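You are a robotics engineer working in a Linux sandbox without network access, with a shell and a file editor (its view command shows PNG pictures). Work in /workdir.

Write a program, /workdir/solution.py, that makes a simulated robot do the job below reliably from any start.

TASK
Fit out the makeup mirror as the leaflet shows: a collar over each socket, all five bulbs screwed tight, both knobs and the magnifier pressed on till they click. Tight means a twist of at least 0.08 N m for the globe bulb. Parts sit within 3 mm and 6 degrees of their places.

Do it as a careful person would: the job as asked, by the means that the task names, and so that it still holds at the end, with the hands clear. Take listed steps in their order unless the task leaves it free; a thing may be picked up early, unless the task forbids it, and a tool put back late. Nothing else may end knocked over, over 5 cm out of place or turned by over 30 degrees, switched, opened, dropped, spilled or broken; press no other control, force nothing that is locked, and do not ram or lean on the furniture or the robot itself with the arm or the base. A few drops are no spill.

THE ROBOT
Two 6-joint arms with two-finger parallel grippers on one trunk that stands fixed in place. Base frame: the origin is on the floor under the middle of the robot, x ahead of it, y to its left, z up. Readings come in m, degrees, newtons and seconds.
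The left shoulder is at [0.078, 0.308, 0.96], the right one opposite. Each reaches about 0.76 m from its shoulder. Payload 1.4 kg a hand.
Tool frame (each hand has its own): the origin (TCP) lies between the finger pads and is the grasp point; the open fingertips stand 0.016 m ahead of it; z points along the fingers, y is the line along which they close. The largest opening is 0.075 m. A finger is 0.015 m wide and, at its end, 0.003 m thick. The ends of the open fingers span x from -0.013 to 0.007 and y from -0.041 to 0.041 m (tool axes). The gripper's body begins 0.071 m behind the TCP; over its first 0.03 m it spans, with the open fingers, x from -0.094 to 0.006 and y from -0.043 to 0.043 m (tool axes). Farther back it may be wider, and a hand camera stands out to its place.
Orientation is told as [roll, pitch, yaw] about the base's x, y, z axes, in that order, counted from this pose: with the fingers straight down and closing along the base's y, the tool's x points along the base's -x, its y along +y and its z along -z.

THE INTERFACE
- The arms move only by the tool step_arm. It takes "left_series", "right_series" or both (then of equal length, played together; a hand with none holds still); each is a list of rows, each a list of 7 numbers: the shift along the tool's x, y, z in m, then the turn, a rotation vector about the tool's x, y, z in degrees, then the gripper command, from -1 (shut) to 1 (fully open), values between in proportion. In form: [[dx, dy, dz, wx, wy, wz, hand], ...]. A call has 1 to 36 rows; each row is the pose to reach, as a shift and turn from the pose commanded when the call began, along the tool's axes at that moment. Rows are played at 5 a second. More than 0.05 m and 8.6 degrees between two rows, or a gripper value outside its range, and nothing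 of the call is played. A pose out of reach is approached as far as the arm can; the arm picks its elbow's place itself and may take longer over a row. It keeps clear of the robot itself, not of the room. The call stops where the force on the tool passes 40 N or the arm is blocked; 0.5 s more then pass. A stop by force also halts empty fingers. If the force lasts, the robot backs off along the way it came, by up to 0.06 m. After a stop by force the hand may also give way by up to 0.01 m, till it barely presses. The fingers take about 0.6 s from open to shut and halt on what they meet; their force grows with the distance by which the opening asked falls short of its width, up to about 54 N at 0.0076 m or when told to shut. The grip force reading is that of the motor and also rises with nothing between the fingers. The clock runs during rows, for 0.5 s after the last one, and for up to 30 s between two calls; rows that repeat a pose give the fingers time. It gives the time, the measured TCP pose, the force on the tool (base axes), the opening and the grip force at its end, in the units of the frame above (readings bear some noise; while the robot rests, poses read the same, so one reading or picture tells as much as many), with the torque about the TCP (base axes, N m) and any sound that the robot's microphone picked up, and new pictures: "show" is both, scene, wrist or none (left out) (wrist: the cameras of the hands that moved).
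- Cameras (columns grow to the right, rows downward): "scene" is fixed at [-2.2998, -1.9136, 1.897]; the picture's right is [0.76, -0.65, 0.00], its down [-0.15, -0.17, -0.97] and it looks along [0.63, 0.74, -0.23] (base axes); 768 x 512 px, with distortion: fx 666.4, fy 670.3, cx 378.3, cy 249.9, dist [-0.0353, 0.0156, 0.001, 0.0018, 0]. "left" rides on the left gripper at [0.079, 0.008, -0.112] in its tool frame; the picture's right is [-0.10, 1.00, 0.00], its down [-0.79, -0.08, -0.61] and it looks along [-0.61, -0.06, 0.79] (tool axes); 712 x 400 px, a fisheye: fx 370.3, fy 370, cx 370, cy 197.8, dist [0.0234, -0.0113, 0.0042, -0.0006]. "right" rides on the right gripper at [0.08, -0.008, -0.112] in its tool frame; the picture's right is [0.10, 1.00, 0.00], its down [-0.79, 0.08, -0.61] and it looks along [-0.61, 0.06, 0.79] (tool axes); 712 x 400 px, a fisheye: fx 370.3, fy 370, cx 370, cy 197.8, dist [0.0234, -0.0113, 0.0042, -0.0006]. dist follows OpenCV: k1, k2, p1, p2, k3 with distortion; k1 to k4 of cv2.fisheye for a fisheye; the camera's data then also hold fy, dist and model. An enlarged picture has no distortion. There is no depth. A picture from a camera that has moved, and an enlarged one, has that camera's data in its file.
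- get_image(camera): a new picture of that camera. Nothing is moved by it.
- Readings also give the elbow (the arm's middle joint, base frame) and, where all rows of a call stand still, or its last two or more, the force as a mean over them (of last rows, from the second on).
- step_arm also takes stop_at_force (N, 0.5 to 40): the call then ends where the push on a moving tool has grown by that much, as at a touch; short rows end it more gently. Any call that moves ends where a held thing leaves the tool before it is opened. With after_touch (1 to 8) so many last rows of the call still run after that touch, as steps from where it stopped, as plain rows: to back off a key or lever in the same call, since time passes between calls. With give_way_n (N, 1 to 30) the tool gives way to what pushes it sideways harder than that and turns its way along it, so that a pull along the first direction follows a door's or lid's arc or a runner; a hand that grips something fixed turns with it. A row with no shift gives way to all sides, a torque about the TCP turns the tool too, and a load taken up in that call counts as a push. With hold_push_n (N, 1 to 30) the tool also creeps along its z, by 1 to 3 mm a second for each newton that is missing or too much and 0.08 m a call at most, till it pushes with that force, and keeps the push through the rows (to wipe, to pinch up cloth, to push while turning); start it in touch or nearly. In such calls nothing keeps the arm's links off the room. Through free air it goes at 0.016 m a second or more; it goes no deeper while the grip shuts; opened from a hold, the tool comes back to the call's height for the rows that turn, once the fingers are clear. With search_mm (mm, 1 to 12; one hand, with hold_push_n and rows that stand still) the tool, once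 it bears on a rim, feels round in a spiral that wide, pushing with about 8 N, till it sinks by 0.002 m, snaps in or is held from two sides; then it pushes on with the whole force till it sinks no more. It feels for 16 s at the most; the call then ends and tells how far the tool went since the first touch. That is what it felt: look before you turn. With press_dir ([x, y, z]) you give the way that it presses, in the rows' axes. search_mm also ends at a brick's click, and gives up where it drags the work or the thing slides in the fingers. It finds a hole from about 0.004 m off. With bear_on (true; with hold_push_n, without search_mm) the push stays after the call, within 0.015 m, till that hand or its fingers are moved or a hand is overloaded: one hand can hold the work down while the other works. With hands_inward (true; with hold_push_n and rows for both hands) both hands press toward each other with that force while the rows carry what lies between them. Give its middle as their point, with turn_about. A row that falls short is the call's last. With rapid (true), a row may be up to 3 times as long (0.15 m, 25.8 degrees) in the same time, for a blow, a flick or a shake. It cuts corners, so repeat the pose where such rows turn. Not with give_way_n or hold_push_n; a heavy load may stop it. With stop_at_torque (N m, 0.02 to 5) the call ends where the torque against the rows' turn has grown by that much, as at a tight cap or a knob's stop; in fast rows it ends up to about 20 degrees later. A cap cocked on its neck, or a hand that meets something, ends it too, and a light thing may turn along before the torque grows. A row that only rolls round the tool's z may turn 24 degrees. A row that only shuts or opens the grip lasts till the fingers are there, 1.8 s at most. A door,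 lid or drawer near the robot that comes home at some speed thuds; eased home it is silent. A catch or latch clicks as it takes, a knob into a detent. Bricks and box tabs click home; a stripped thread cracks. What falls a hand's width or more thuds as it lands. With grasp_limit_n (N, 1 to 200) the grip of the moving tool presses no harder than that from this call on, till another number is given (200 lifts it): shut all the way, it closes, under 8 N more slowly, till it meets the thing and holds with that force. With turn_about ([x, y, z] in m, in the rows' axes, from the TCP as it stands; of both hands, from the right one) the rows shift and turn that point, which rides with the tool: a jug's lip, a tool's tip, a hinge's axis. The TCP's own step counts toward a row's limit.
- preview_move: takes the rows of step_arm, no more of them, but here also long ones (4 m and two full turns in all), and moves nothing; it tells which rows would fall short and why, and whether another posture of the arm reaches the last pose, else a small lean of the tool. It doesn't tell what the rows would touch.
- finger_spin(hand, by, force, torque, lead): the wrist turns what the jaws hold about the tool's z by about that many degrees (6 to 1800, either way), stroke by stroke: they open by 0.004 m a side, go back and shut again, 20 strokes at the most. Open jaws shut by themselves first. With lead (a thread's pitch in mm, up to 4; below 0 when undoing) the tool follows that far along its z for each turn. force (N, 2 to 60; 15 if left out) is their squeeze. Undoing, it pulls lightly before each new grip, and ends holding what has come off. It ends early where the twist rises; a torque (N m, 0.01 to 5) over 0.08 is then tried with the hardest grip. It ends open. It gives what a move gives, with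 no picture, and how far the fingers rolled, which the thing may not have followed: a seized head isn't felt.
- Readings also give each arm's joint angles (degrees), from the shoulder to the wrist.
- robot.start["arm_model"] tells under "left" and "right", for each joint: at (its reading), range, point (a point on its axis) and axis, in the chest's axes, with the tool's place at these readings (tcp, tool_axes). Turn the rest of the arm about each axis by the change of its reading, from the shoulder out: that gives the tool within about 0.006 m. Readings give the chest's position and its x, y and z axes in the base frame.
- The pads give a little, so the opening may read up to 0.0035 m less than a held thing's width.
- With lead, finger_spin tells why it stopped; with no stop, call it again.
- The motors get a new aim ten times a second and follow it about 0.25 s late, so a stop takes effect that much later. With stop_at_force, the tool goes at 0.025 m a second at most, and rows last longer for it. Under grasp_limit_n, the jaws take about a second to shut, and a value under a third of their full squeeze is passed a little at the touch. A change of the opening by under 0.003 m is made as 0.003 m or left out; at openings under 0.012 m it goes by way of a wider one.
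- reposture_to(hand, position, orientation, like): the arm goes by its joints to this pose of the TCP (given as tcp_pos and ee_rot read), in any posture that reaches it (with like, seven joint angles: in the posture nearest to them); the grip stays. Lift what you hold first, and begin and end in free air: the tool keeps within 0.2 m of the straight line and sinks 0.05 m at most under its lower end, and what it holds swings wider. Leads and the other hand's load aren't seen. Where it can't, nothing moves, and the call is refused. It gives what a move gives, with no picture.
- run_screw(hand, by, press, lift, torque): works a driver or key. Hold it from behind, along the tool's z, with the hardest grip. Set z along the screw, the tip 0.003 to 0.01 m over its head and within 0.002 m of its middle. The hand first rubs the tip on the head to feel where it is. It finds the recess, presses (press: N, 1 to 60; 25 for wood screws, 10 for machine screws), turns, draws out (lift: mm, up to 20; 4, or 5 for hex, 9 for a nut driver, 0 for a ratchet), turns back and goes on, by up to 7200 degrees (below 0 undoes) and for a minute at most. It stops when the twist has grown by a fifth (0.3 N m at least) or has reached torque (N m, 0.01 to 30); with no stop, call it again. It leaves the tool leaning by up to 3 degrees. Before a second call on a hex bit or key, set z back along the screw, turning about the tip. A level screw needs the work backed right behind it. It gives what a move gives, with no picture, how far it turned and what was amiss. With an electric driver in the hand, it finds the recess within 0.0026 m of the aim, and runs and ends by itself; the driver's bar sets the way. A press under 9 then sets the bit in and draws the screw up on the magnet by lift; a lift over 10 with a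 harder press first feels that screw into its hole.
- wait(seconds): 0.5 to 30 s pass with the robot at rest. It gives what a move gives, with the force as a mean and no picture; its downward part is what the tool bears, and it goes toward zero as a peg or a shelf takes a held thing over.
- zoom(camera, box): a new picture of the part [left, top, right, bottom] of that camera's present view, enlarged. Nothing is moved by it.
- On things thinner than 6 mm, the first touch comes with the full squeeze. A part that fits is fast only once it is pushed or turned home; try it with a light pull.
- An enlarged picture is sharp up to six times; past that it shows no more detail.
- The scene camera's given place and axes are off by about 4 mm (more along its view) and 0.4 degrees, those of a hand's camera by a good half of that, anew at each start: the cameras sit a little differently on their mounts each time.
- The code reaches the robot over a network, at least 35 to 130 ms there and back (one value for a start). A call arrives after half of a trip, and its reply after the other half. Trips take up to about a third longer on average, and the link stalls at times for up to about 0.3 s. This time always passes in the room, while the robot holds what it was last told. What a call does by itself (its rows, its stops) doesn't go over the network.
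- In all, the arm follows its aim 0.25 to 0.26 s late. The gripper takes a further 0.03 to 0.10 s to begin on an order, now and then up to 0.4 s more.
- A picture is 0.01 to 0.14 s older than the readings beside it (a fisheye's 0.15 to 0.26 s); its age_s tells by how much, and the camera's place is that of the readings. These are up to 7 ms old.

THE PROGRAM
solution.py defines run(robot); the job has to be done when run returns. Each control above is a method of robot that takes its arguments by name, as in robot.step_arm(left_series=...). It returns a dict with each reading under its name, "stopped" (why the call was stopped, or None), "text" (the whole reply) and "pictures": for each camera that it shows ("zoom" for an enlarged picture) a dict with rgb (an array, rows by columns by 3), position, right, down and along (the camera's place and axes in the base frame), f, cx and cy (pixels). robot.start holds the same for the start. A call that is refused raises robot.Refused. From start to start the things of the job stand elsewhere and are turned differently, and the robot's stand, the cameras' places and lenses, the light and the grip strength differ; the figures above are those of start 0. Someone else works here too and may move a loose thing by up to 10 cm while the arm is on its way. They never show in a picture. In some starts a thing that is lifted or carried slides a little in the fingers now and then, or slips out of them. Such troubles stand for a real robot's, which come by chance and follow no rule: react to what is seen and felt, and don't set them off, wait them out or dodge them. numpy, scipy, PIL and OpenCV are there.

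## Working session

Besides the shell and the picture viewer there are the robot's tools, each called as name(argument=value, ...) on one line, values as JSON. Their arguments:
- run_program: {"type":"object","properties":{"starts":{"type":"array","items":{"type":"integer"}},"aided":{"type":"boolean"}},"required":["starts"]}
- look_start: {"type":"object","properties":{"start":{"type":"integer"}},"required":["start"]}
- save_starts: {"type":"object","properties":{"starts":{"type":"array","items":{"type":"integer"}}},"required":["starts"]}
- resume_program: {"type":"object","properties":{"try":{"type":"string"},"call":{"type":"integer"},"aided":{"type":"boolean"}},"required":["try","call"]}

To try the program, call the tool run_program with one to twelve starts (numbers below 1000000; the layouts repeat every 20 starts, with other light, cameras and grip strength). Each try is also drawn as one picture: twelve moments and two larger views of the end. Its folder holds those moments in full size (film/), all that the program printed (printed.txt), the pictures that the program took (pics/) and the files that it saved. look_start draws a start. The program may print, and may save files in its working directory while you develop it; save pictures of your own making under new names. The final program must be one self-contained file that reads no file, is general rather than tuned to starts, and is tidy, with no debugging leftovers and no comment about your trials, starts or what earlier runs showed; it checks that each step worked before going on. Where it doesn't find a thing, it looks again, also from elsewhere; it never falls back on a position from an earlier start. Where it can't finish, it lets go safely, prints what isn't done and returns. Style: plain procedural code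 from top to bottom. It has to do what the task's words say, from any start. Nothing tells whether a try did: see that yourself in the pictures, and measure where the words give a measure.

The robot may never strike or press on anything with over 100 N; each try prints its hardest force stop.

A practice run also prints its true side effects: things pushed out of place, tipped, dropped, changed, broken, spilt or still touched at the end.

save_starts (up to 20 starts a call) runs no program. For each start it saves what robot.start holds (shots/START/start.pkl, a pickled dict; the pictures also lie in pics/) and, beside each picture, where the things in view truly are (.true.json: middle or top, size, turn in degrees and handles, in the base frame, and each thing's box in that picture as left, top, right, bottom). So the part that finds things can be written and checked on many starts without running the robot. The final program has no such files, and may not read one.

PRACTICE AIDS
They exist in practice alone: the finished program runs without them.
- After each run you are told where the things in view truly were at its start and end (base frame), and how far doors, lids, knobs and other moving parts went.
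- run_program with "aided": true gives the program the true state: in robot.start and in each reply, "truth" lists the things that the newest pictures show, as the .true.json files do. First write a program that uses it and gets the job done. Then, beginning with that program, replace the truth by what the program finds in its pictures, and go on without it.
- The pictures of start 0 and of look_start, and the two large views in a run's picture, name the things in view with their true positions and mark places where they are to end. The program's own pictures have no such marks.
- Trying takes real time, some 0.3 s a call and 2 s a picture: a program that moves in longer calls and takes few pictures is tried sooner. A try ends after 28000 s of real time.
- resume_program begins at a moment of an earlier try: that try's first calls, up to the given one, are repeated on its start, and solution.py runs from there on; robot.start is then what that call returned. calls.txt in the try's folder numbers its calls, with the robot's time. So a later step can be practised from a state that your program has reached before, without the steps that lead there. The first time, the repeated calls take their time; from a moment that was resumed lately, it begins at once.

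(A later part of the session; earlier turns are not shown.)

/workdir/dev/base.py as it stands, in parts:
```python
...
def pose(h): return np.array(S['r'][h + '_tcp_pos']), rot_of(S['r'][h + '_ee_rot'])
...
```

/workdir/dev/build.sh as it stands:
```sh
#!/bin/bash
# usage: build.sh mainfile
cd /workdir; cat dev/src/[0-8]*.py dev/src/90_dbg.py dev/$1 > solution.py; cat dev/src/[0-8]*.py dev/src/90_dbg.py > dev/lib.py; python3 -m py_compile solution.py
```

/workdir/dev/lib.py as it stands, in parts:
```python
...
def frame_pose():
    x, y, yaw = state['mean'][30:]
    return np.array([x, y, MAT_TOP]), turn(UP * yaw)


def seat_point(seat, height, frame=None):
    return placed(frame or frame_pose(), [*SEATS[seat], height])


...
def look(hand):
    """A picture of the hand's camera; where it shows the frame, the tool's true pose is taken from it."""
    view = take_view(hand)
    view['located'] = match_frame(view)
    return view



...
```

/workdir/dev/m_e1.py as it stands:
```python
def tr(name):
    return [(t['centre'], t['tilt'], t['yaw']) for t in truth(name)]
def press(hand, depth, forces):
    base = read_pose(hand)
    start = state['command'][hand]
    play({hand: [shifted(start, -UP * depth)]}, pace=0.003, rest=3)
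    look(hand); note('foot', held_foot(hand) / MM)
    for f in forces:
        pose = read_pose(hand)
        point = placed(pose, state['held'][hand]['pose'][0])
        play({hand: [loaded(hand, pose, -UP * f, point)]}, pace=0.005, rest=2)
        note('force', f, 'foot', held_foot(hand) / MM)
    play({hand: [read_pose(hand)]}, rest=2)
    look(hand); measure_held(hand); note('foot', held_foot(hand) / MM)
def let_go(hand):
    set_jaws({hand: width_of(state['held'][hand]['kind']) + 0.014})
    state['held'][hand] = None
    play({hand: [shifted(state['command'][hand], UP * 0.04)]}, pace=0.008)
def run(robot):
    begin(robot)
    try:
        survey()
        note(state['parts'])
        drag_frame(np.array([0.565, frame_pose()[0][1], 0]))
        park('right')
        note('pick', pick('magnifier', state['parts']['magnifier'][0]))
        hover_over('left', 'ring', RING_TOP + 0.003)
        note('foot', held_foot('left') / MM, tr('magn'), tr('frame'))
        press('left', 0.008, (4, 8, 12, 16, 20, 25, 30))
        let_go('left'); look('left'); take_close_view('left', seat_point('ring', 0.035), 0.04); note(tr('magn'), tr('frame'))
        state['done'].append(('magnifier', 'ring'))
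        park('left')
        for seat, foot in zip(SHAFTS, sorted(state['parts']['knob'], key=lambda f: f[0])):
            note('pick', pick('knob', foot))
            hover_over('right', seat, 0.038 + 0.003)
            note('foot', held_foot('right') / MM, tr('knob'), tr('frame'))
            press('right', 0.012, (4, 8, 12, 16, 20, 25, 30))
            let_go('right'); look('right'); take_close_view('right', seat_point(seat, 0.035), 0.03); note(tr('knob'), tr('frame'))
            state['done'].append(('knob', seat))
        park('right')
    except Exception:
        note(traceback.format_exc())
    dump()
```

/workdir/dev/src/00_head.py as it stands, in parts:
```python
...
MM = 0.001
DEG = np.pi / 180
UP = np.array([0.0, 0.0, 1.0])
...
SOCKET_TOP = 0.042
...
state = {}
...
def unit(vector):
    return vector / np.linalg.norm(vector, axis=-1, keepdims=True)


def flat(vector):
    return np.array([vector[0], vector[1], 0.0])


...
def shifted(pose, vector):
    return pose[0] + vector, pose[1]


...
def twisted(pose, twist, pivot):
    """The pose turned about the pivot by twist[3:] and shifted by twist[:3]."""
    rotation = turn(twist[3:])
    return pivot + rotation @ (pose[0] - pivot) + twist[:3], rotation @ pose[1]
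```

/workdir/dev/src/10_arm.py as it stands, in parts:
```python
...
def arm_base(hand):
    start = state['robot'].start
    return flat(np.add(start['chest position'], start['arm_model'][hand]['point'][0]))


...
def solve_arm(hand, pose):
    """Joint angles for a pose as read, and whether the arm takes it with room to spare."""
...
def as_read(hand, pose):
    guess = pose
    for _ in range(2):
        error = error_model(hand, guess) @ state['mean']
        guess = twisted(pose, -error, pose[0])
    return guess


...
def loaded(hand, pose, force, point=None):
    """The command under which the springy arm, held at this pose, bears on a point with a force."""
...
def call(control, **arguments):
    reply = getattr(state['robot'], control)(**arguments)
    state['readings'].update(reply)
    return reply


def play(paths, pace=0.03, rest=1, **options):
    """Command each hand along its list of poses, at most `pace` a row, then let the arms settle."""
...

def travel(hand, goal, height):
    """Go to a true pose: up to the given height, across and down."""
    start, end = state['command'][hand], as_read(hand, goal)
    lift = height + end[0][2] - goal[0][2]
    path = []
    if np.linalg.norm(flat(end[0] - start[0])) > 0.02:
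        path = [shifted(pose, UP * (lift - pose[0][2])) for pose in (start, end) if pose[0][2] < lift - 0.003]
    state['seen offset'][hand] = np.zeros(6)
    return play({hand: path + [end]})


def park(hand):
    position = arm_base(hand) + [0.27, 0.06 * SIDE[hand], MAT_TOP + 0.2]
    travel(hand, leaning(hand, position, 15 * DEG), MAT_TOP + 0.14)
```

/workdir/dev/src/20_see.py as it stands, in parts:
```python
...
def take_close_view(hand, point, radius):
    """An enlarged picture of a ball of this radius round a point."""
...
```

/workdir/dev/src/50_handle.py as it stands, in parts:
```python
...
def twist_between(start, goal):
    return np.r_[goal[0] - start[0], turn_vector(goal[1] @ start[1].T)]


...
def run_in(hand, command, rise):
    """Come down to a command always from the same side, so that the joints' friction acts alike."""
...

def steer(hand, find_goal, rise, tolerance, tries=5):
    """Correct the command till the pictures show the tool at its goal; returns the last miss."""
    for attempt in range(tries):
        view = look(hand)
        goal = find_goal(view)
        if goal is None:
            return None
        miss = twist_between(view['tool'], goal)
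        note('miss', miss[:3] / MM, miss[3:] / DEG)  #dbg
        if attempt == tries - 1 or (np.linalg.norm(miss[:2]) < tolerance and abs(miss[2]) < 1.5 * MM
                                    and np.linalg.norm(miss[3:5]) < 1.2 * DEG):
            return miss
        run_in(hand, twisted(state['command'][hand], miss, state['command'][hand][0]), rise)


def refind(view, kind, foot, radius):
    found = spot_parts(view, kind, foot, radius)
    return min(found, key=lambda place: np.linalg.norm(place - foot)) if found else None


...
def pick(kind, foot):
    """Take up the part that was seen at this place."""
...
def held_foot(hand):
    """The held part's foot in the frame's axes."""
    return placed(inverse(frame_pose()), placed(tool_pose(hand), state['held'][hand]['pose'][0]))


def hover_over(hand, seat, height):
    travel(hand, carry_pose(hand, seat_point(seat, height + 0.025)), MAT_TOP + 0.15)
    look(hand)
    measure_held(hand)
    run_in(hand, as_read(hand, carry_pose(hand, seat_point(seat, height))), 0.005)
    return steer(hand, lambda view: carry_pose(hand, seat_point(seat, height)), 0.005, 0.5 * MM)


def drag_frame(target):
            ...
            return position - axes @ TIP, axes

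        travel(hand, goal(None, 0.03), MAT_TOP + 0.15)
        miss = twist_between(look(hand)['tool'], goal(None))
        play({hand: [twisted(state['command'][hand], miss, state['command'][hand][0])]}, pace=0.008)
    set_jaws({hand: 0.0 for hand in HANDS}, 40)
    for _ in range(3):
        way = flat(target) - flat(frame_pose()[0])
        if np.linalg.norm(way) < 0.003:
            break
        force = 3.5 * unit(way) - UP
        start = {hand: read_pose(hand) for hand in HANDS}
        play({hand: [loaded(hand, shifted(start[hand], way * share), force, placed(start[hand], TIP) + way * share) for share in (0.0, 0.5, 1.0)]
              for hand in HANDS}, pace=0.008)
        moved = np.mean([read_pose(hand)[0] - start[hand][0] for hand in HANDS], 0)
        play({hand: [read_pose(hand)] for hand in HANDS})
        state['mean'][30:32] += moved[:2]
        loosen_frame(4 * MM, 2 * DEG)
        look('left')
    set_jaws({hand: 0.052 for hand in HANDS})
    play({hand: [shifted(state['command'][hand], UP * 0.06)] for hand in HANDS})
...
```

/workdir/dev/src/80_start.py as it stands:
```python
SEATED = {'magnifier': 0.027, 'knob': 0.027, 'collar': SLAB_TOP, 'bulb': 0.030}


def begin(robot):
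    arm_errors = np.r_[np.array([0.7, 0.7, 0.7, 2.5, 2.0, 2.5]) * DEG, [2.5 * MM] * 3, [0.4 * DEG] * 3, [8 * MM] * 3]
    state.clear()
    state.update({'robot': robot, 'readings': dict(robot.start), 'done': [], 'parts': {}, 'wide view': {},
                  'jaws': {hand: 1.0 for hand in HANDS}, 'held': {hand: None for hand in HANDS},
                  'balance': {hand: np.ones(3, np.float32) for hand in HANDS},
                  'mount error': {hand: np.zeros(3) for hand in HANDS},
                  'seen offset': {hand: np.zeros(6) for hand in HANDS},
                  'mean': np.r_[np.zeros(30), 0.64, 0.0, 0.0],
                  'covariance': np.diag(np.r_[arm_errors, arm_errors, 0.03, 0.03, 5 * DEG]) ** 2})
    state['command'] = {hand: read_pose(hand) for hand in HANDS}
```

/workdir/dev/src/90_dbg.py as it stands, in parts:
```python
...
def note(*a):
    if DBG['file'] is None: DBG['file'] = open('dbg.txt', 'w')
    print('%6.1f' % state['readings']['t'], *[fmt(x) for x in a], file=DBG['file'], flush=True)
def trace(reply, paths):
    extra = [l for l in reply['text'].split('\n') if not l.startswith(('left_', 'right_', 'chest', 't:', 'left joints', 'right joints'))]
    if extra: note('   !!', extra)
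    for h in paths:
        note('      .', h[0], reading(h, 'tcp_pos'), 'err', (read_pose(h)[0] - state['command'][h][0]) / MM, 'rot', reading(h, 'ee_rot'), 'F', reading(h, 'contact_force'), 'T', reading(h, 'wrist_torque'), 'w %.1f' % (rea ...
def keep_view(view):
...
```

```bash
cd /workdir; grep -vE "view [0-9]|frame fit|  twist|spot" runs/013_start1/dbg.txt | cut -c1-200 | awk 'NR>12' | sed 's/       \. /./' | head -130
```

```text
  28.2.r [0.4533 -0.2569 0.8970] err [0.114 -1.578 -1.808] rot [2.2 -13.6 2.9] F [3.2 0.9 1.2] T [-0.040 -0.020 -0.020] w 74.9 g 0
  31.3.r [0.3296 -0.3543 0.9465] err [4.0 0.4 -0.3] rot [2.2 -14.0 -15.2] F [1.900 -0.200 0.700] T [-0.020 -0.030 -0.060] w 74.9 g 0
  31.3 {'magnifier': [array([0.5644, 0.3192, 0.7484])], 'collar': [array([0.4893, 0.1681, 0.7474]), array([0.5603, 0.2386, 0.7473]), array([0.4895, 0.2388, 0.7472]), array([0.5598, 0.1679, 0.7475]), a
  32.8.l [0.3186 0.3581 0.9425] err [0.875 0.016 -1.728] rot [0.5 -11.4 9.3] F [2.6 0.4 0.2] T [0.020 0.000 0.000] w 39.9 g 0
  36.8.l [0.5796 0.0928 0.8258] err [0.7 -0.6 7.8] rot [1.0 -26.8 -25.1] F [0.1000 -0.4000 0.5000] T [-0.010 0.050 0.040] w 39.9 g 0
  38.7.l [0.5791 0.0937 0.7859] err [-0.1 -0.5 6.0] rot [1.0 -26.1 -25.1] F [0.400 0.800 1.000] T [0.000 0.020 0.040] w 39.9 g 0
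  40.3.r [0.3293 -0.3539 0.9466] err [3.7 0.8 -0.2] rot [2.2 -14.0 -15.1] F [1.700 -0.300 0.600] T [-0.040 -0.010 -0.040] w 39.9 g 0
  44.0.r [0.5759 -0.1127 0.8288] err [1.6 -0.4 6.6] rot [3.0 -29.4 16.2] F [-0.7000 -0.8000 0.4000] T [-0.050 0.010 -0.010] w 39.9 g 0
  45.9.r [0.5759 -0.1098 0.7941] err [2.8 -0.3 8.1] rot [3.1 -29.0 16.8] F [0.4000 -0.5000 0.9000] T [-0.010 0.040 -0.050] w 39.9 g 0
  48.1.l [0.5801 0.0944 0.7852] err [0.9 0.2 5.3] rot [1.2 -26.1 -25.5] F [-3.2 2.3 1.0] T [-0.050 -0.120 0.090] w 21.5 g 33
  48.1.r [0.5750 -0.1098 0.7920] err [1.9 -0.3 6.0] rot [3.0 -28.9 16.9] F [-0.800 -0.900 1.900] T [0.090 0.070 -0.020] w 21.5 g 33
  52.0.l [0.4985 0.0934 0.7846] err [33.0 -4.7 14.6] rot [1.1 -26.1 -25.6] F [5.4 -1.3 1.1] T [-0.030 -0.050 0.000] w 21.5 g 32
  52.0.r [0.4938 -0.1093 0.7908] err [33.8 6.1 15.0] rot [3.3 -29.3 16.4] F [5.0 0.0 1.6] T [0.110 -0.090 -0.040] w 21.5 g 33
  53.2.l [0.4999 0.0938 0.7849] err [1.400 0.400 0.300] rot [1.2 -26.5 -25.5] F [-2.8 1.2 -0.5] T [-0.040 -0.200 0.010] w 21.5 g 32
  53.2.r [0.4955 -0.1098 0.7913] err [1.700 -0.500 0.500] rot [3.2 -29.7 16.3] F [0.6000 -0.6000 -0.4000] T [0.120 -0.050 0.010] w 21.5 g 32
  56.5.l [0.4984 0.0932 0.7843] err [33.9 -5.6 14.8] rot [1.1 -26.9 -25.3] F [6.3 -1.5 1.8] T [0.000 0.080 0.030] w 21.5 g 32
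  56.5.r [0.4939 -0.1093 0.7906] err [34.0 4.8 15.8] rot [3.5 -30.0 16.1] F [5.8 1.1 1.0] T [0.090 -0.020 -0.010] w 21.5 g 32
  57.7.l [0.5002 0.0941 0.7846] err [1.800 0.900 0.300] rot [1.2 -27.2 -25.1] F [-0.3000 0.9000 0.5000] T [0.020 -0.050 0.010] w 21.5 g 32
  57.7.r [0.4955 -0.1098 0.7908] err [1.600 -0.500 0.200] rot [3.3 -30.3 15.9] F [-3.5 -1.8 1.0] T [0.030 -0.120 -0.020] w 21.5 g 32
  60.7.l [0.4979 0.0931 0.7838] err [33.0 -3.5 14.4] rot [1.1 -27.3 -25.2] F [4.6 0.8 1.2] T [-0.020 0.020 -0.060] w 21.5 g 32
  60.7.r [0.4936 -0.1097 0.7904] err [34.2 6.9 16.8] rot [3.5 -30.7 15.6] F [4.7 0.7 2.3] T [0.100 0.000 -0.040] w 21.5 g 32
  61.8.l [0.5005 0.0949 0.7845] err [2.6 1.8 0.7] rot [1.3 -27.6 -25.0] F [0.5000 0.0000 0.7000] T [0.140 -0.180 0.090] w 21.5 g 32
  61.8.r [0.4953 -0.1101 0.7913] err [1.700 -0.400 0.900] rot [3.5 -31.2 15.4] F [1.100 -0.400 0.100] T [0.070 -0.140 -0.040] w 21.5 g 32
  64.3.l [0.4997 0.0926 0.7847] err [1.800 -0.500 0.900] rot [0.5 -27.6 -24.9] F [-1.300 0.100 1.100] T [-0.030 -0.030 0.010] w 51.5 g 0
  64.3.r [0.4951 -0.1100 0.7910] err [1.500 -0.300 0.600] rot [3.5 -31.2 15.5] F [2.5 0.3 -0.2] T [0.020 -0.050 -0.040] w 52.5 g 0
  65.6.l [0.4961 0.0947 0.8350] err [-1.8 1.6 -8.8] rot [0.7 -26.6 -25.0] F [-0.600 -0.100 -1.200] T [-0.020 -0.050 -0.010] w 51.5 g 0
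  65.6.r [0.4903 -0.1114 0.8418] err [-3.3 -1.7 -8.6] rot [3.3 -29.9 15.6] F [1.700 0.500 -1.100] T [-0.040 -0.040 0.020] w 52.5 g 0
  69.3.r [0.3279 -0.3537 0.9463] err [3.1 0.8 -0.2] rot [2.3 -14.2 -15.5] F [2.8 0.6 0.3] T [0.020 -0.030 -0.010] w 52.5 g 0
  70.8.l [0.4958 0.0944 0.8354] err [-2.1 1.3 -8.4] rot [0.7 -26.5 -25.1] F [-0.900 -0.100 -1.600] T [-0.010 -0.030 -0.030] w 63.7 g 0
  74.2.l [0.5521 0.3217 0.8203] err [0.6 -0.9 7.5] rot [0.7 -21.7 -0.8] F [1.500 0.000 1.500] T [-0.020 0.110 0.000] w 63.7 g 0
  76.9.l [0.5540 0.3239 0.7959] err [2.5 1.3 7.1] rot [0.9 -21.7 -1.1] F [-0.900 1.000 0.300] T [-0.010 0.000 -0.010] w 63.7 g 0
  76.9 miss [-6.9 -5.1 -4.3] [0.1318 0.5188 -0.3124]
  79.8.l [0.5453 0.3185 0.7905] err [0.6 0.9 6.1] rot [0.8 -21.0 -1.2] F [-0.8000 -0.7000 0.9000] T [-0.010 0.050 -0.020] w 63.7 g 0
  79.8 miss [1.642 0.217 1.205] [0.262 -0.136 -0.247]
  82.0.l [0.5465 0.3183 0.7661] err [1.8 0.7 6.9] rot [0.8 -21.1 -1.2] F [0.2000 0.5000 0.6000] T [-0.030 0.020 -0.010] w 63.7 g 0
  82.0 at grip 72 80 [0.6153 0.5209 0.2891] [0.299 -0.080 -0.147]
  84.1.l [0.5467 0.3182 0.7656] err [2.0 0.6 6.4] rot [0.7 -21.2 -1.2] F [1.400 0.400 1.300] T [-0.040 0.090 0.000] w 48.5 g 32
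  86.9.l [0.5393 0.3189 0.8095] err [-5.4 1.3 -9.7] rot [0.6 -19.4 -1.1] F [0.0 -0.5 -2.2] T [-0.030 -0.030 0.030] w 48.5 g 32
  86.9 held magnifier 69 80 twist [-0.1978 0.1398 0.4752] [-0.0026 -0.2417 -0.3882] sd [0.3597 0.0850 0.2639]
  86.9 held magnifier 75 80 twist [-0.103 0.006 0.076] [0.1055 0.6063 -0.5044] sd [0.104 0.025 0.075]
  86.9 pick True
  90.7    !! ["left hand out of reach, approached as far as the arm can: row 15 (row 15: the arm can't take that pose from this posture; short by 0.009 m and 1.0 degrees)"]
  90.7.l [0.5068 -0.0190 0.8870] err [-3.5 11.9 60.3] rot [0.1 -20.1 -38.5] F [-0.200 1.000 0.500] T [0.000 0.020 0.000] w 48.5 g 33
  90.7 held magnifier 3 80 twist [-0.3575 -0.7612 0.0692] [-0.7993 0.4423 0.4143] sd [2.2 1.3 2.5]
  96.4.l [0.5156 -0.0345 0.8144] err [5.2 -3.6 12.7] rot [0.4 -23.0 -40.3] F [-1.500 0.800 0.300] T [0.020 0.020 0.030] w 48.5 g 33
  96.4 miss [-4.3 2.2 -11.5] [0.6744 0.9478 -0.1666]
  99.2.l [0.5114 -0.0317 0.8021] err [5.3 -3.0 11.9] rot [0.3 -21.6 -40.9] F [-0.800 2.000 0.800] T [0.030 0.060 0.000] w 48.5 g 33
  99.2 miss [-0.2 -2.4 2.6] [-0.145 0.226 1.025]
 102.2.l [0.5121 -0.0342 0.8045] err [6.3 -3.1 11.6] rot [0.0 -21.4 -39.7] F [-0.400 1.200 0.100] T [0.010 0.090 0.010] w 48.5 g 32
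 102.2 miss [-0.7933 0.1779 0.2787] [-0.021 -0.139 -0.154]
 105.1.l [0.5121 -0.0343 0.8069] err [7.0 -3.4 13.7] rot [0.0 -22.1 -39.8] F [0.5000 0.2000 0.5000] T [0.060 0.010 0.010] w 48.5 g 32
 105.1 miss [-1.0 0.4 -2.4] [0.4035 0.4084 -0.0888]
 108.0.l [0.5097 -0.0339 0.8036] err [5.7 -3.4 12.8] rot [0.1 -21.1 -39.9] F [-0.2000 0.5000 0.9000] T [0.000 0.040 0.000] w 48.5 g 32
 108.0 miss [1.506 -0.045 1.352] [-0.3186 -0.2679 -0.0933]
 108.0 foot [-53.6 -29.8 34.4] [([0.507, -0.04, 0.791], 0, -129.0)] [([0.561, -0.01, 0.769], 0, -90.0)]
 109.9.l [0.5111 -0.0350 0.8008] err [7.1 -4.5 18.0] rot [0.3 -21.5 -39.9] F [-2.2 2.5 2.6] T [-0.090 0.020 -0.030] w 48.5 g 32
 109.9 foot [-51.7 -31.1 31.8]
 111.4.l [0.5115 -0.0336 0.7974] err [11.3 -6.7 16.4] rot [0.5 -20.8 -40.0] F [-2.2 1.0 2.2] T [-0.020 0.000 0.020] w 48.5 g 32
 111.4 force 4 foot [-51.5 -29.4 28.2]
 113.5.l [0.5109 -0.0336 0.7969] err [21.4 -16.1 37.8] rot [0.5 -20.5 -40.0] F [-0.7 1.1 7.3] T [-0.090 -0.020 0.070] w 48.5 g 33
 113.5 force 8 foot [-52.2 -29.3 27.6]
 115.5.l [0.5107 -0.0332 0.7961] err [33.2 -24.1 55.0] rot [0.6 -19.9 -40.1] F [0.0 0.3 11.2] T [-0.150 -0.100 0.030] w 48.5 g 33
 115.5 force 12 foot [-52.5 -28.7 26.6]
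 117.5.l [0.5101 -0.0329 0.7953] err [43.9 -32.2 71.3] rot [0.7 -19.5 -40.3] F [-0.4 1.3 15.0] T [-0.130 -0.130 0.040] w 48.5 g 32
 117.5 force 16 foot [-53.3 -28.3 25.7]
 119.4    !! ['heard: snap']
 119.4.l [0.5095 -0.0324 0.7945] err [55.3 -40.4 86.7] rot [0.6 -18.7 -40.3] F [-1.4 2.0 18.7] T [-0.210 -0.110 0.040] w 48.5 g 32
 119.4 force 20 foot [-54.1 -27.6 24.6]
 121.6.l [0.5076 -0.0305 0.7922] err [67.2 -48.6 103.2] rot [0.5 -17.8 -40.3] F [-2.7 0.5 23.2] T [-0.150 -0.210 0.060] w 48.5 g 33
 121.6 force 25 foot [-56.3 -25.5 22.1]
 123.8    !! ['stops so far: 1', 'stopped in row 8 (left hand): the arm was blocked; the commanded pose is now the measured one']
 123.8.l [0.5068 -0.0293 0.7872] err [81.1 -58.7 116.4] rot [0.3 -17.0 -40.0] F [1.500 -0.800 1.300] T [0.100 0.060 0.000] w 48.5 g 32
 123.8 force 30 foot [-57.5 -24.1 16.9]
 124.9    !! ['stops so far: 1']
 124.9.l [0.5141 -0.0348 0.7971] err [7.3 -5.5 9.9] rot [0.5 -19.3 -40.1] F [5.5 -4.9 3.3] T [-0.020 0.100 0.000] w 48.5 g 32
 124.9 held magnifier 44 80 twist [-0.598 -0.238 1.044] [-2.3 -1.8 0.2] sd [0.3794 0.3327 0.3133]
 124.9 held magnifier 52 80 twist [0.084 0.063 0.057] [0.4059 0.3713 0.1710] sd [0.171 0.162 0.150]
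 124.9 foot [-52.1 -29.7 27.7]
 126.8    !! ['stops so far: 1']
 126.8.l [0.5100 -0.0318 0.7937] err [3.2 -2.5 6.5] rot [0.4 -18.1 -40.2] F [0.800 -0.300 1.400] T [0.000 -0.070 0.040] w 63.7 g 0
 128.8    !! ['stops so far: 1']
 128.8.l [0.5097 -0.0312 0.8375] err [2.9 -1.9 10.3] rot [0.5 -19.0 -40.2] F [-2.3 1.9 1.2] T [-0.050 -0.050 0.050] w 63.7 g 0
 128.8 [([0.509, -0.04, 0.784], 0, -129.0)] [([0.561, -0.01, 0.769], 0, -90.0)]
 129.8    !! ["left hand out of reach, approached as far as the arm can: row 1 (row 1: the arm can't take that pose from this posture; short by 0.027 m and 0.0 degrees)", 'stops so far: 1']
 129.8.l [0.5072 -0.0290 0.8337] err [187.3 -389.3 -107.1] rot [0.4 -17.9 -40.2] F [-3.6 2.1 1.2] T [-0.040 -0.050 0.020] w 63.7 g 0
 131.3    !! ['stops so far: 1']
 131.3.r [0.3266 -0.3535 0.9460] err [1.771 1.036 -0.459] rot [2.3 -14.0 -15.4] F [0.4000 0.8000 -0.1000] T [-0.010 0.000 0.000] w 38.3 g 0
 133.9    !! ['stops so far: 1']
 133.9.r [0.4742 -0.3922 0.8267] err [3.1 0.7 7.5] rot [2.6 -19.5 -16.5] F [-0.400 1.300 1.500] T [0.000 0.000 0.030] w 38.3 g 0
 136.6    !! ['stops so far: 1']
 136.6.r [0.4727 -0.3913 0.7989] err [1.6 1.6 3.7] rot [2.8 -19.0 -16.9] F [-1.100 1.000 0.400] T [-0.030 0.030 -0.030] w 38.3 g 0
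 136.6 miss [-1.6 -2.8 1.0] [-0.1892 0.1696 0.4057]
 141.6    !! ['stops so far: 1']
 141.6.r [0.4729 -0.3931 0.8001] err [3.3 2.6 3.9] rot [2.4 -19.2 -16.0] F [-1.100 0.100 1.500] T [-0.030 0.030 -0.030] w 38.3 g 0
 141.6 miss [-2.1 -1.1 -0.1] [0.2365 0.2247 -0.3821]
 146.3    !! ['stops so far: 1']
 146.3.r [0.4703 -0.3948 0.8018] err [2.8 2.0 5.7] rot [2.4 -19.1 -16.6] F [-0.7000 0.9000 0.7000] T [0.030 0.090 -0.020] w 38.3 g 0
 146.3 miss [0.433 0.424 -1.747] [0.206 0.137 0.193]
 149.9    !! ['stops so far: 1']
 149.9.r [0.4715 -0.3959 0.7725] err [4.0 0.9 5.5] rot [2.4 -19.1 -16.6] F [-0.400 0.700 1.400] T [0.040 0.010 -0.020] w 38.3 g 0
 149.9 at grip 62 80 [-1.4 2.2 -1.4] [0.207 0.133 0.255]
 153.7    !! ['stops so far: 1']
 153.7.r [0.4713 -0.3959 0.7714] err [3.8 0.9 4.4] rot [2.5 -19.2 -16.7] F [-0.600 0.300 1.400] T [-0.040 0.030 0.020] w 22.8 g 32
 156.4    !! ['stops so far: 1']
 156.4.r [0.4659 -0.3944 0.8176] err [-1.6 2.4 -9.4] rot [2.4 -17.6 -16.7] F [0.3000 0.0000 -0.8000] T [0.000 -0.040 -0.060] w 22.8 g 32
 156.4 held knob 66 80 twist [0.8934 0.4378 0.9460] [-0.457 -1.267 -0.004] sd [0.5324 0.1372 0.4361]
 156.4 held knob 57 80 twist [0.2659 0.1927 -0.3024] [0.5552 0.7053 -0.1369] sd [0.096 0.028 0.081]
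 156.4 pick True
 160.0    !! ['right hand out of reach, approached as far as the arm can: row 14 (row 14: the arm would meet the other arm; short by 0.028 m and 4.0 degrees)', 'stops so far: 1']
 160.0.r [0.4486 -0.1205 0.8977] err [10.8 -145.1 61.7] rot [2.2 -18.7 18.3] F [-3.1 -2.8 -1.0] T [0.090 -0.020 -0.010] w 22.8 g 32
 160.0 held knob 72 80 twist [1.001 -0.168 -0.822] [-0.0824 0.6145 -0.1772] sd [0.4713 0.2226 0.3914]
 160.0 held knob 71 80 twist [-0.201 -0.081 0.200] [-0.6180 0.8747 -0.0119] sd [0.102 0.051 0.086]
 161.2    !! ['right hand out of reach, approached as far as the arm can: row 1 (row 1: the arm would meet the other arm; short by 0.007 m and 1.0 degrees)', 'stops so far: 1']
 161.2.r [0.4486 -0.1204 0.8978] err [11.8 -145.3 86.4] rot [2.1 -18.7 18.3] F [-1.1 -2.3 0.6] T [0.040 0.080 -0.040] w 22.8 g 32
 161.2 miss [-11.0 148.3 -86.4] [0.7 -1.0 18.9]
 162.1    !! ['right hand out of reach, approached as far as the arm can: row 1 (row 1: the arm would meet the other arm; short by 0.008 m and 1.0 degrees)', 'stops so far: 1']
 162.1.r [0.4486 -0.1204 0.8977] err [11.0 -148.3 86.3] rot [2.1 -18.7 18.3] F [-1.400 -1.900 0.000] T [0.090 0.030 -0.010] w 22.8 g 32
 162.1 miss [-10.8 148.0 -86.5] [0.7 -1.0 18.9]
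 163.0    !! ['right hand out of reach, approached as far as the arm can: row 1 (row 1: the arm would meet the other arm; short by 0.008 m and 1.0 degrees)', 'stops so far: 1']
 163.0.r [0.4486 -0.1204 0.8977] err [10.8 -148.0 86.5] rot [2.1 -18.7 18.3] F [-1.500 -0.900 0.700] T [0.100 0.050 -0.040] w 22.8 g 32
 163.0 miss [-10.8 148.0 -86.5] [0.7 -1.0 19.0]
 163.9    !! ['right hand out of reach, approached as far as the arm can: row 1 (row 1: the arm would meet the other arm; short by 0.007 m and 1.0 degrees)', 'stops so far: 1']
 163.9.r [0.4487 -0.1204 0.8977] err [10.9 -148.0 86.5] rot [2.0 -18.7 18.3] F [-1.400 -2.000 0.200] T [0.110 0.080 -0.010] w 22.8 g 32
 163.9 miss [-10.9 148.0 -86.5] [0.8 -0.9 19.0]
 164.9    !! ['right hand out of reach, approached as far as the arm can: row 1 (row 1: the arm would meet the other arm; short by 0.008 m and 1.0 degrees)', 'stops so far: 1']
 164.9.r [0.4487 -0.1204 0.8976] err [10.9 -148.0 86.4] rot [2.0 -18.7 18.3] F [-1.600 -1.900 0.800] T [0.100 0.070 -0.030] w 22.8 g 32
 164.9 miss [-10.9 147.9 -86.4] [0.8 -0.9 19.0]
 164.9 foot [-108.0 -109.1 127.3] [([0.454, -0.119, 0.883], 1, -56.0), ([0.535, -0.395, 0.757], 0, -90.0)] [([0.561, -0.01, 0.769], 0, -90.0)]
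 166.2    !! ['right hand out of reach, approached as far as the arm can: row 3 (row 3: the arm would meet the other arm; short by 0.004 m and 0.0 degrees)', 'stops so far: 1']
 166.2.r [0.4487 -0.1203 0.8975] err [0.0 0.1 11.9] rot [2.0 -18.7 18.3] F [0.000 -1.500 1.200] T [0.090 0.080 -0.020] w 22.8 g 32
```

```bash
cd /workdir
python3 - <<'E'
p='/workdir/dev/src/10_arm.py'; s=open(p).read()
old=s[s.index("def travel("):s.index("def park(")]
new='''def drawn_in(hand, command):
    """A commanded pose, drawn towards the arm's base if it lies beyond reach."""
    inward = unit(arm_base(hand) - flat(command[0]))
    for _ in range(25):
        if solve_arm(hand, command)[1]:
            break
        command = shifted(command, 0.004 * inward)
    return command


def travel(hand, goal, height):
    """Go to a true pose: up to the given height, across and down."""
    start, end = state['command'][hand], as_read(hand, goal)
    lift = height + end[0][2] - goal[0][2]
    path = []
    if np.linalg.norm(flat(end[0] - start[0])) > 0.02:
        path = [drawn_in(hand, shifted(pose, UP * (lift - pose[0][2]))) for pose in (start, end) if pose[0][2] < lift - 0.003]
    state['seen offset'][hand] = np.zeros(6)
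    return play({hand: path + [end]})


'''
s=s.replace(old,new)
open(p,'w').write(s)
p='/workdir/dev/src/90_dbg.py'; s=open(p).read()
s=s.replace("'left joints', 'right joints'","'stops so far'")
s=s.replace("    if extra: note('   !!', extra)\n","    if extra: note('   !!', extra)\n    if 'out of reach' in reply['text']: raise RuntimeError('reach')\n")
open(p,'w').write(s)
p='/workdir/dev/src/50_handle.py'; s=open(p).read()
old=s[s.index("def steer("):s.index("def refind(")]
new='''def steer(hand, find_goal, rise, tolerance, tries=6):
    """Correct the command till the pictures show the tool at its goal; returns the last miss."""
    for attempt in range(tries):
        view = look(hand)
        goal = find_goal(view)
        if goal is None:
            return None
        miss = twist_between(view['tool'], goal)
        note('miss', miss[:3] / MM, miss[3:] / DEG)  #dbg
        in_line = np.linalg.norm(miss[:2]) < tolerance and np.linalg.norm(miss[3:5]) < 1.2 * DEG
        if attempt == tries - 1 or (in_line and miss[2] > -2 * MM):
            return miss
        if in_line:
            play({hand: [shifted(state['command'][hand], UP * miss[2])]}, pace=0.008, rest=3)
        else:
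            run_in(hand, twisted(state['command'][hand], miss, state['command'][hand][0]), rise)


'''
s=s.replace(old,new)
s=s.replace("if np.linalg.norm(way) < 0.003:","if np.linalg.norm(way) < 0.005:")
s=s.replace("        force = 3.5 * unit(way) - UP\n","        force = 3.5 * unit(way) - UP\n        way += 0.004 * unit(way)\n")
s=s.replace("0.005, 0.5 * MM)","0.005, 0.7 * MM)")
open(p,'w').write(s)
p='/workdir/dev/m_e1.py'; s=open(p).read()
s=s.replace("        play({hand: [loaded(hand, pose, -UP * f, point)]}, pace=0.005, rest=2)\n        note('force', f, 'foot', held_foot(hand) / MM)\n","        text = play({hand: [loaded(hand, pose, -UP * f, point)]}, pace=0.008, rest=2)\n        note('force', f, 'foot', held_foot(hand) / MM)\n        if 'heard' in text: break\n")
s=s.replace("(4, 8, 12, 16, 20, 25, 30)","(4, 8, 12, 16, 20, 24)")
s=s.replace("        park('right')\n    except","""        park('right')
        drag_frame(np.array([0.487, frame_pose()[0][1] + 0.01, 0]))
        park('right')
        for seat, foot in zip(('far left', 'near left', 'near right'), sorted(state['parts']['collar'], key=lambda f: f[1])):
            note('pick', pick('collar', foot))
            hover_over('left', seat, SOCKET_TOP + 0.003)
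            note('foot', held_foot('left') / MM, tr('collar'), tr('frame'))
            press('left', 0.020, (2,))
            let_go('left'); state['done'].append(('collar', seat)); look('left'); take_close_view('left', seat_point(seat, 0.035), 0.03); note(tr('collar'), tr('frame'))
        park('left')
        note('pick', pick('bulb', sorted(state['parts']['bulb'], key=lambda f: f[1])[-1]))
        hover_over('right', 'near right', SOCKET_TOP + 0.003)
        take_close_view('right', seat_point('near right', 0.055), 0.045)
    except""")
open(p,'w').write(s)
E
sed -i "s/SEATED = .*/SEATED = {'magnifier': 0.0275, 'knob': 0.027, 'collar': SLAB_TOP, 'bulb': 0.030}/" dev/src/80_start.py
cat > dev/lg.sh <<'E'
#!/bin/bash
# usage: lg.sh [run] ; prints dbg without pose lines
d=$(ls -d /workdir/runs/${1}* | tail -1)
grep -vE "view [0-9]|frame fit|  twist|spot|  \. [lr] " $d/dbg.txt | cut -c1-${W:-170}
E
chmod +x dev/lg.sh; dev/build.sh m_e1.py
```

```text
(no output)
```

run_program(starts=[1], aided=true)

```text
start 1: the program ran to its end; ended at 425 s after 306 calls; force stops 0; side effects: glam bulb is still touched; picture: runs/014_start1/film.png
truly, at the start (base frame, m): makeup mirror frame middle [0.64, -0.01, 0.769], turned -90.0 degrees; bulb collar middle [0.475, 0.17, 0.755], turned -90.0 degrees; bulb collar middle [0.475, 0.24, 0.755], turned -90.0 degrees; bulb collar middle [0.545, 0.24, 0.755], turned -90.0 degrees; bulb collar middle [0.475, 0.31, 0.755], turned -90.0 degrees; bulb collar middle [0.545, 0.17, 0.755], turned -90.0 degrees; globe bulb middle [0.478, -0.196, 0.784], turned -90.0 degrees; globe bulb middle [0.478, -0.26, 0.784], turned -90.0 degrees; globe bulb middle [0.478, -0.324, 0.784], turned -90.0 degrees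; globe bulb middle [0.542, -0.228, 0.784], turned -90.0 degrees; globe bulb middle [0.542, -0.292, 0.784], turned -90.0 degrees; dimmer knob middle [0.475, -0.395, 0.757], turned -90.0 degrees; dimmer knob middle [0.535, -0.395, 0.757], turned -90.0 degrees; round magnifier middle [0.55, 0.32, 0.757], turned -90.0 degrees; bulb holder middle [0.51, -0.26, 0.758], turned -90.0 degrees
truly, at the end (base frame, m): makeup mirror frame middle [0.48, 0.001, 0.769], turned -90.0 degrees; bulb collar middle [0.42, 0.099, 0.781], turned -104.0 degrees; bulb collar middle [0.475, 0.24, 0.755], turned -90.0 degrees; bulb collar middle [0.42, -0.097, 0.781], turned -125.0 degrees; bulb collar middle [0.475, 0.31, 0.755], turned -90.0 degrees; bulb collar middle [0.529, 0.099, 0.781], turned -98.0 degrees; globe bulb middle [0.422, -0.097, 0.822], turned -74.0 degrees; globe bulb middle [0.474, -0.261, 0.784], turned -88.0 degrees; globe bulb middle [0.476, -0.325, 0.784], turned -88.0 degrees; globe bulb middle [0.537, -0.227, 0.784], turned -88.0 degrees; globe bulb middle [0.539, -0.291, 0.784], turned -88.0 degrees; dimmer knob middle [0.36, 0.04, 0.783], turned -35.0 degrees; dimmer knob middle [0.36, -0.04, 0.783], turned -44.0 degrees; round magnifier middle [0.428, -0.029, 0.784], turned -128.0 degrees; bulb holder middle [0.506, -0.26, 0.758], turned -88.0 degrees; blue felt board middle [0.615, -0.01, 0.744], turned -90.0 degrees
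```

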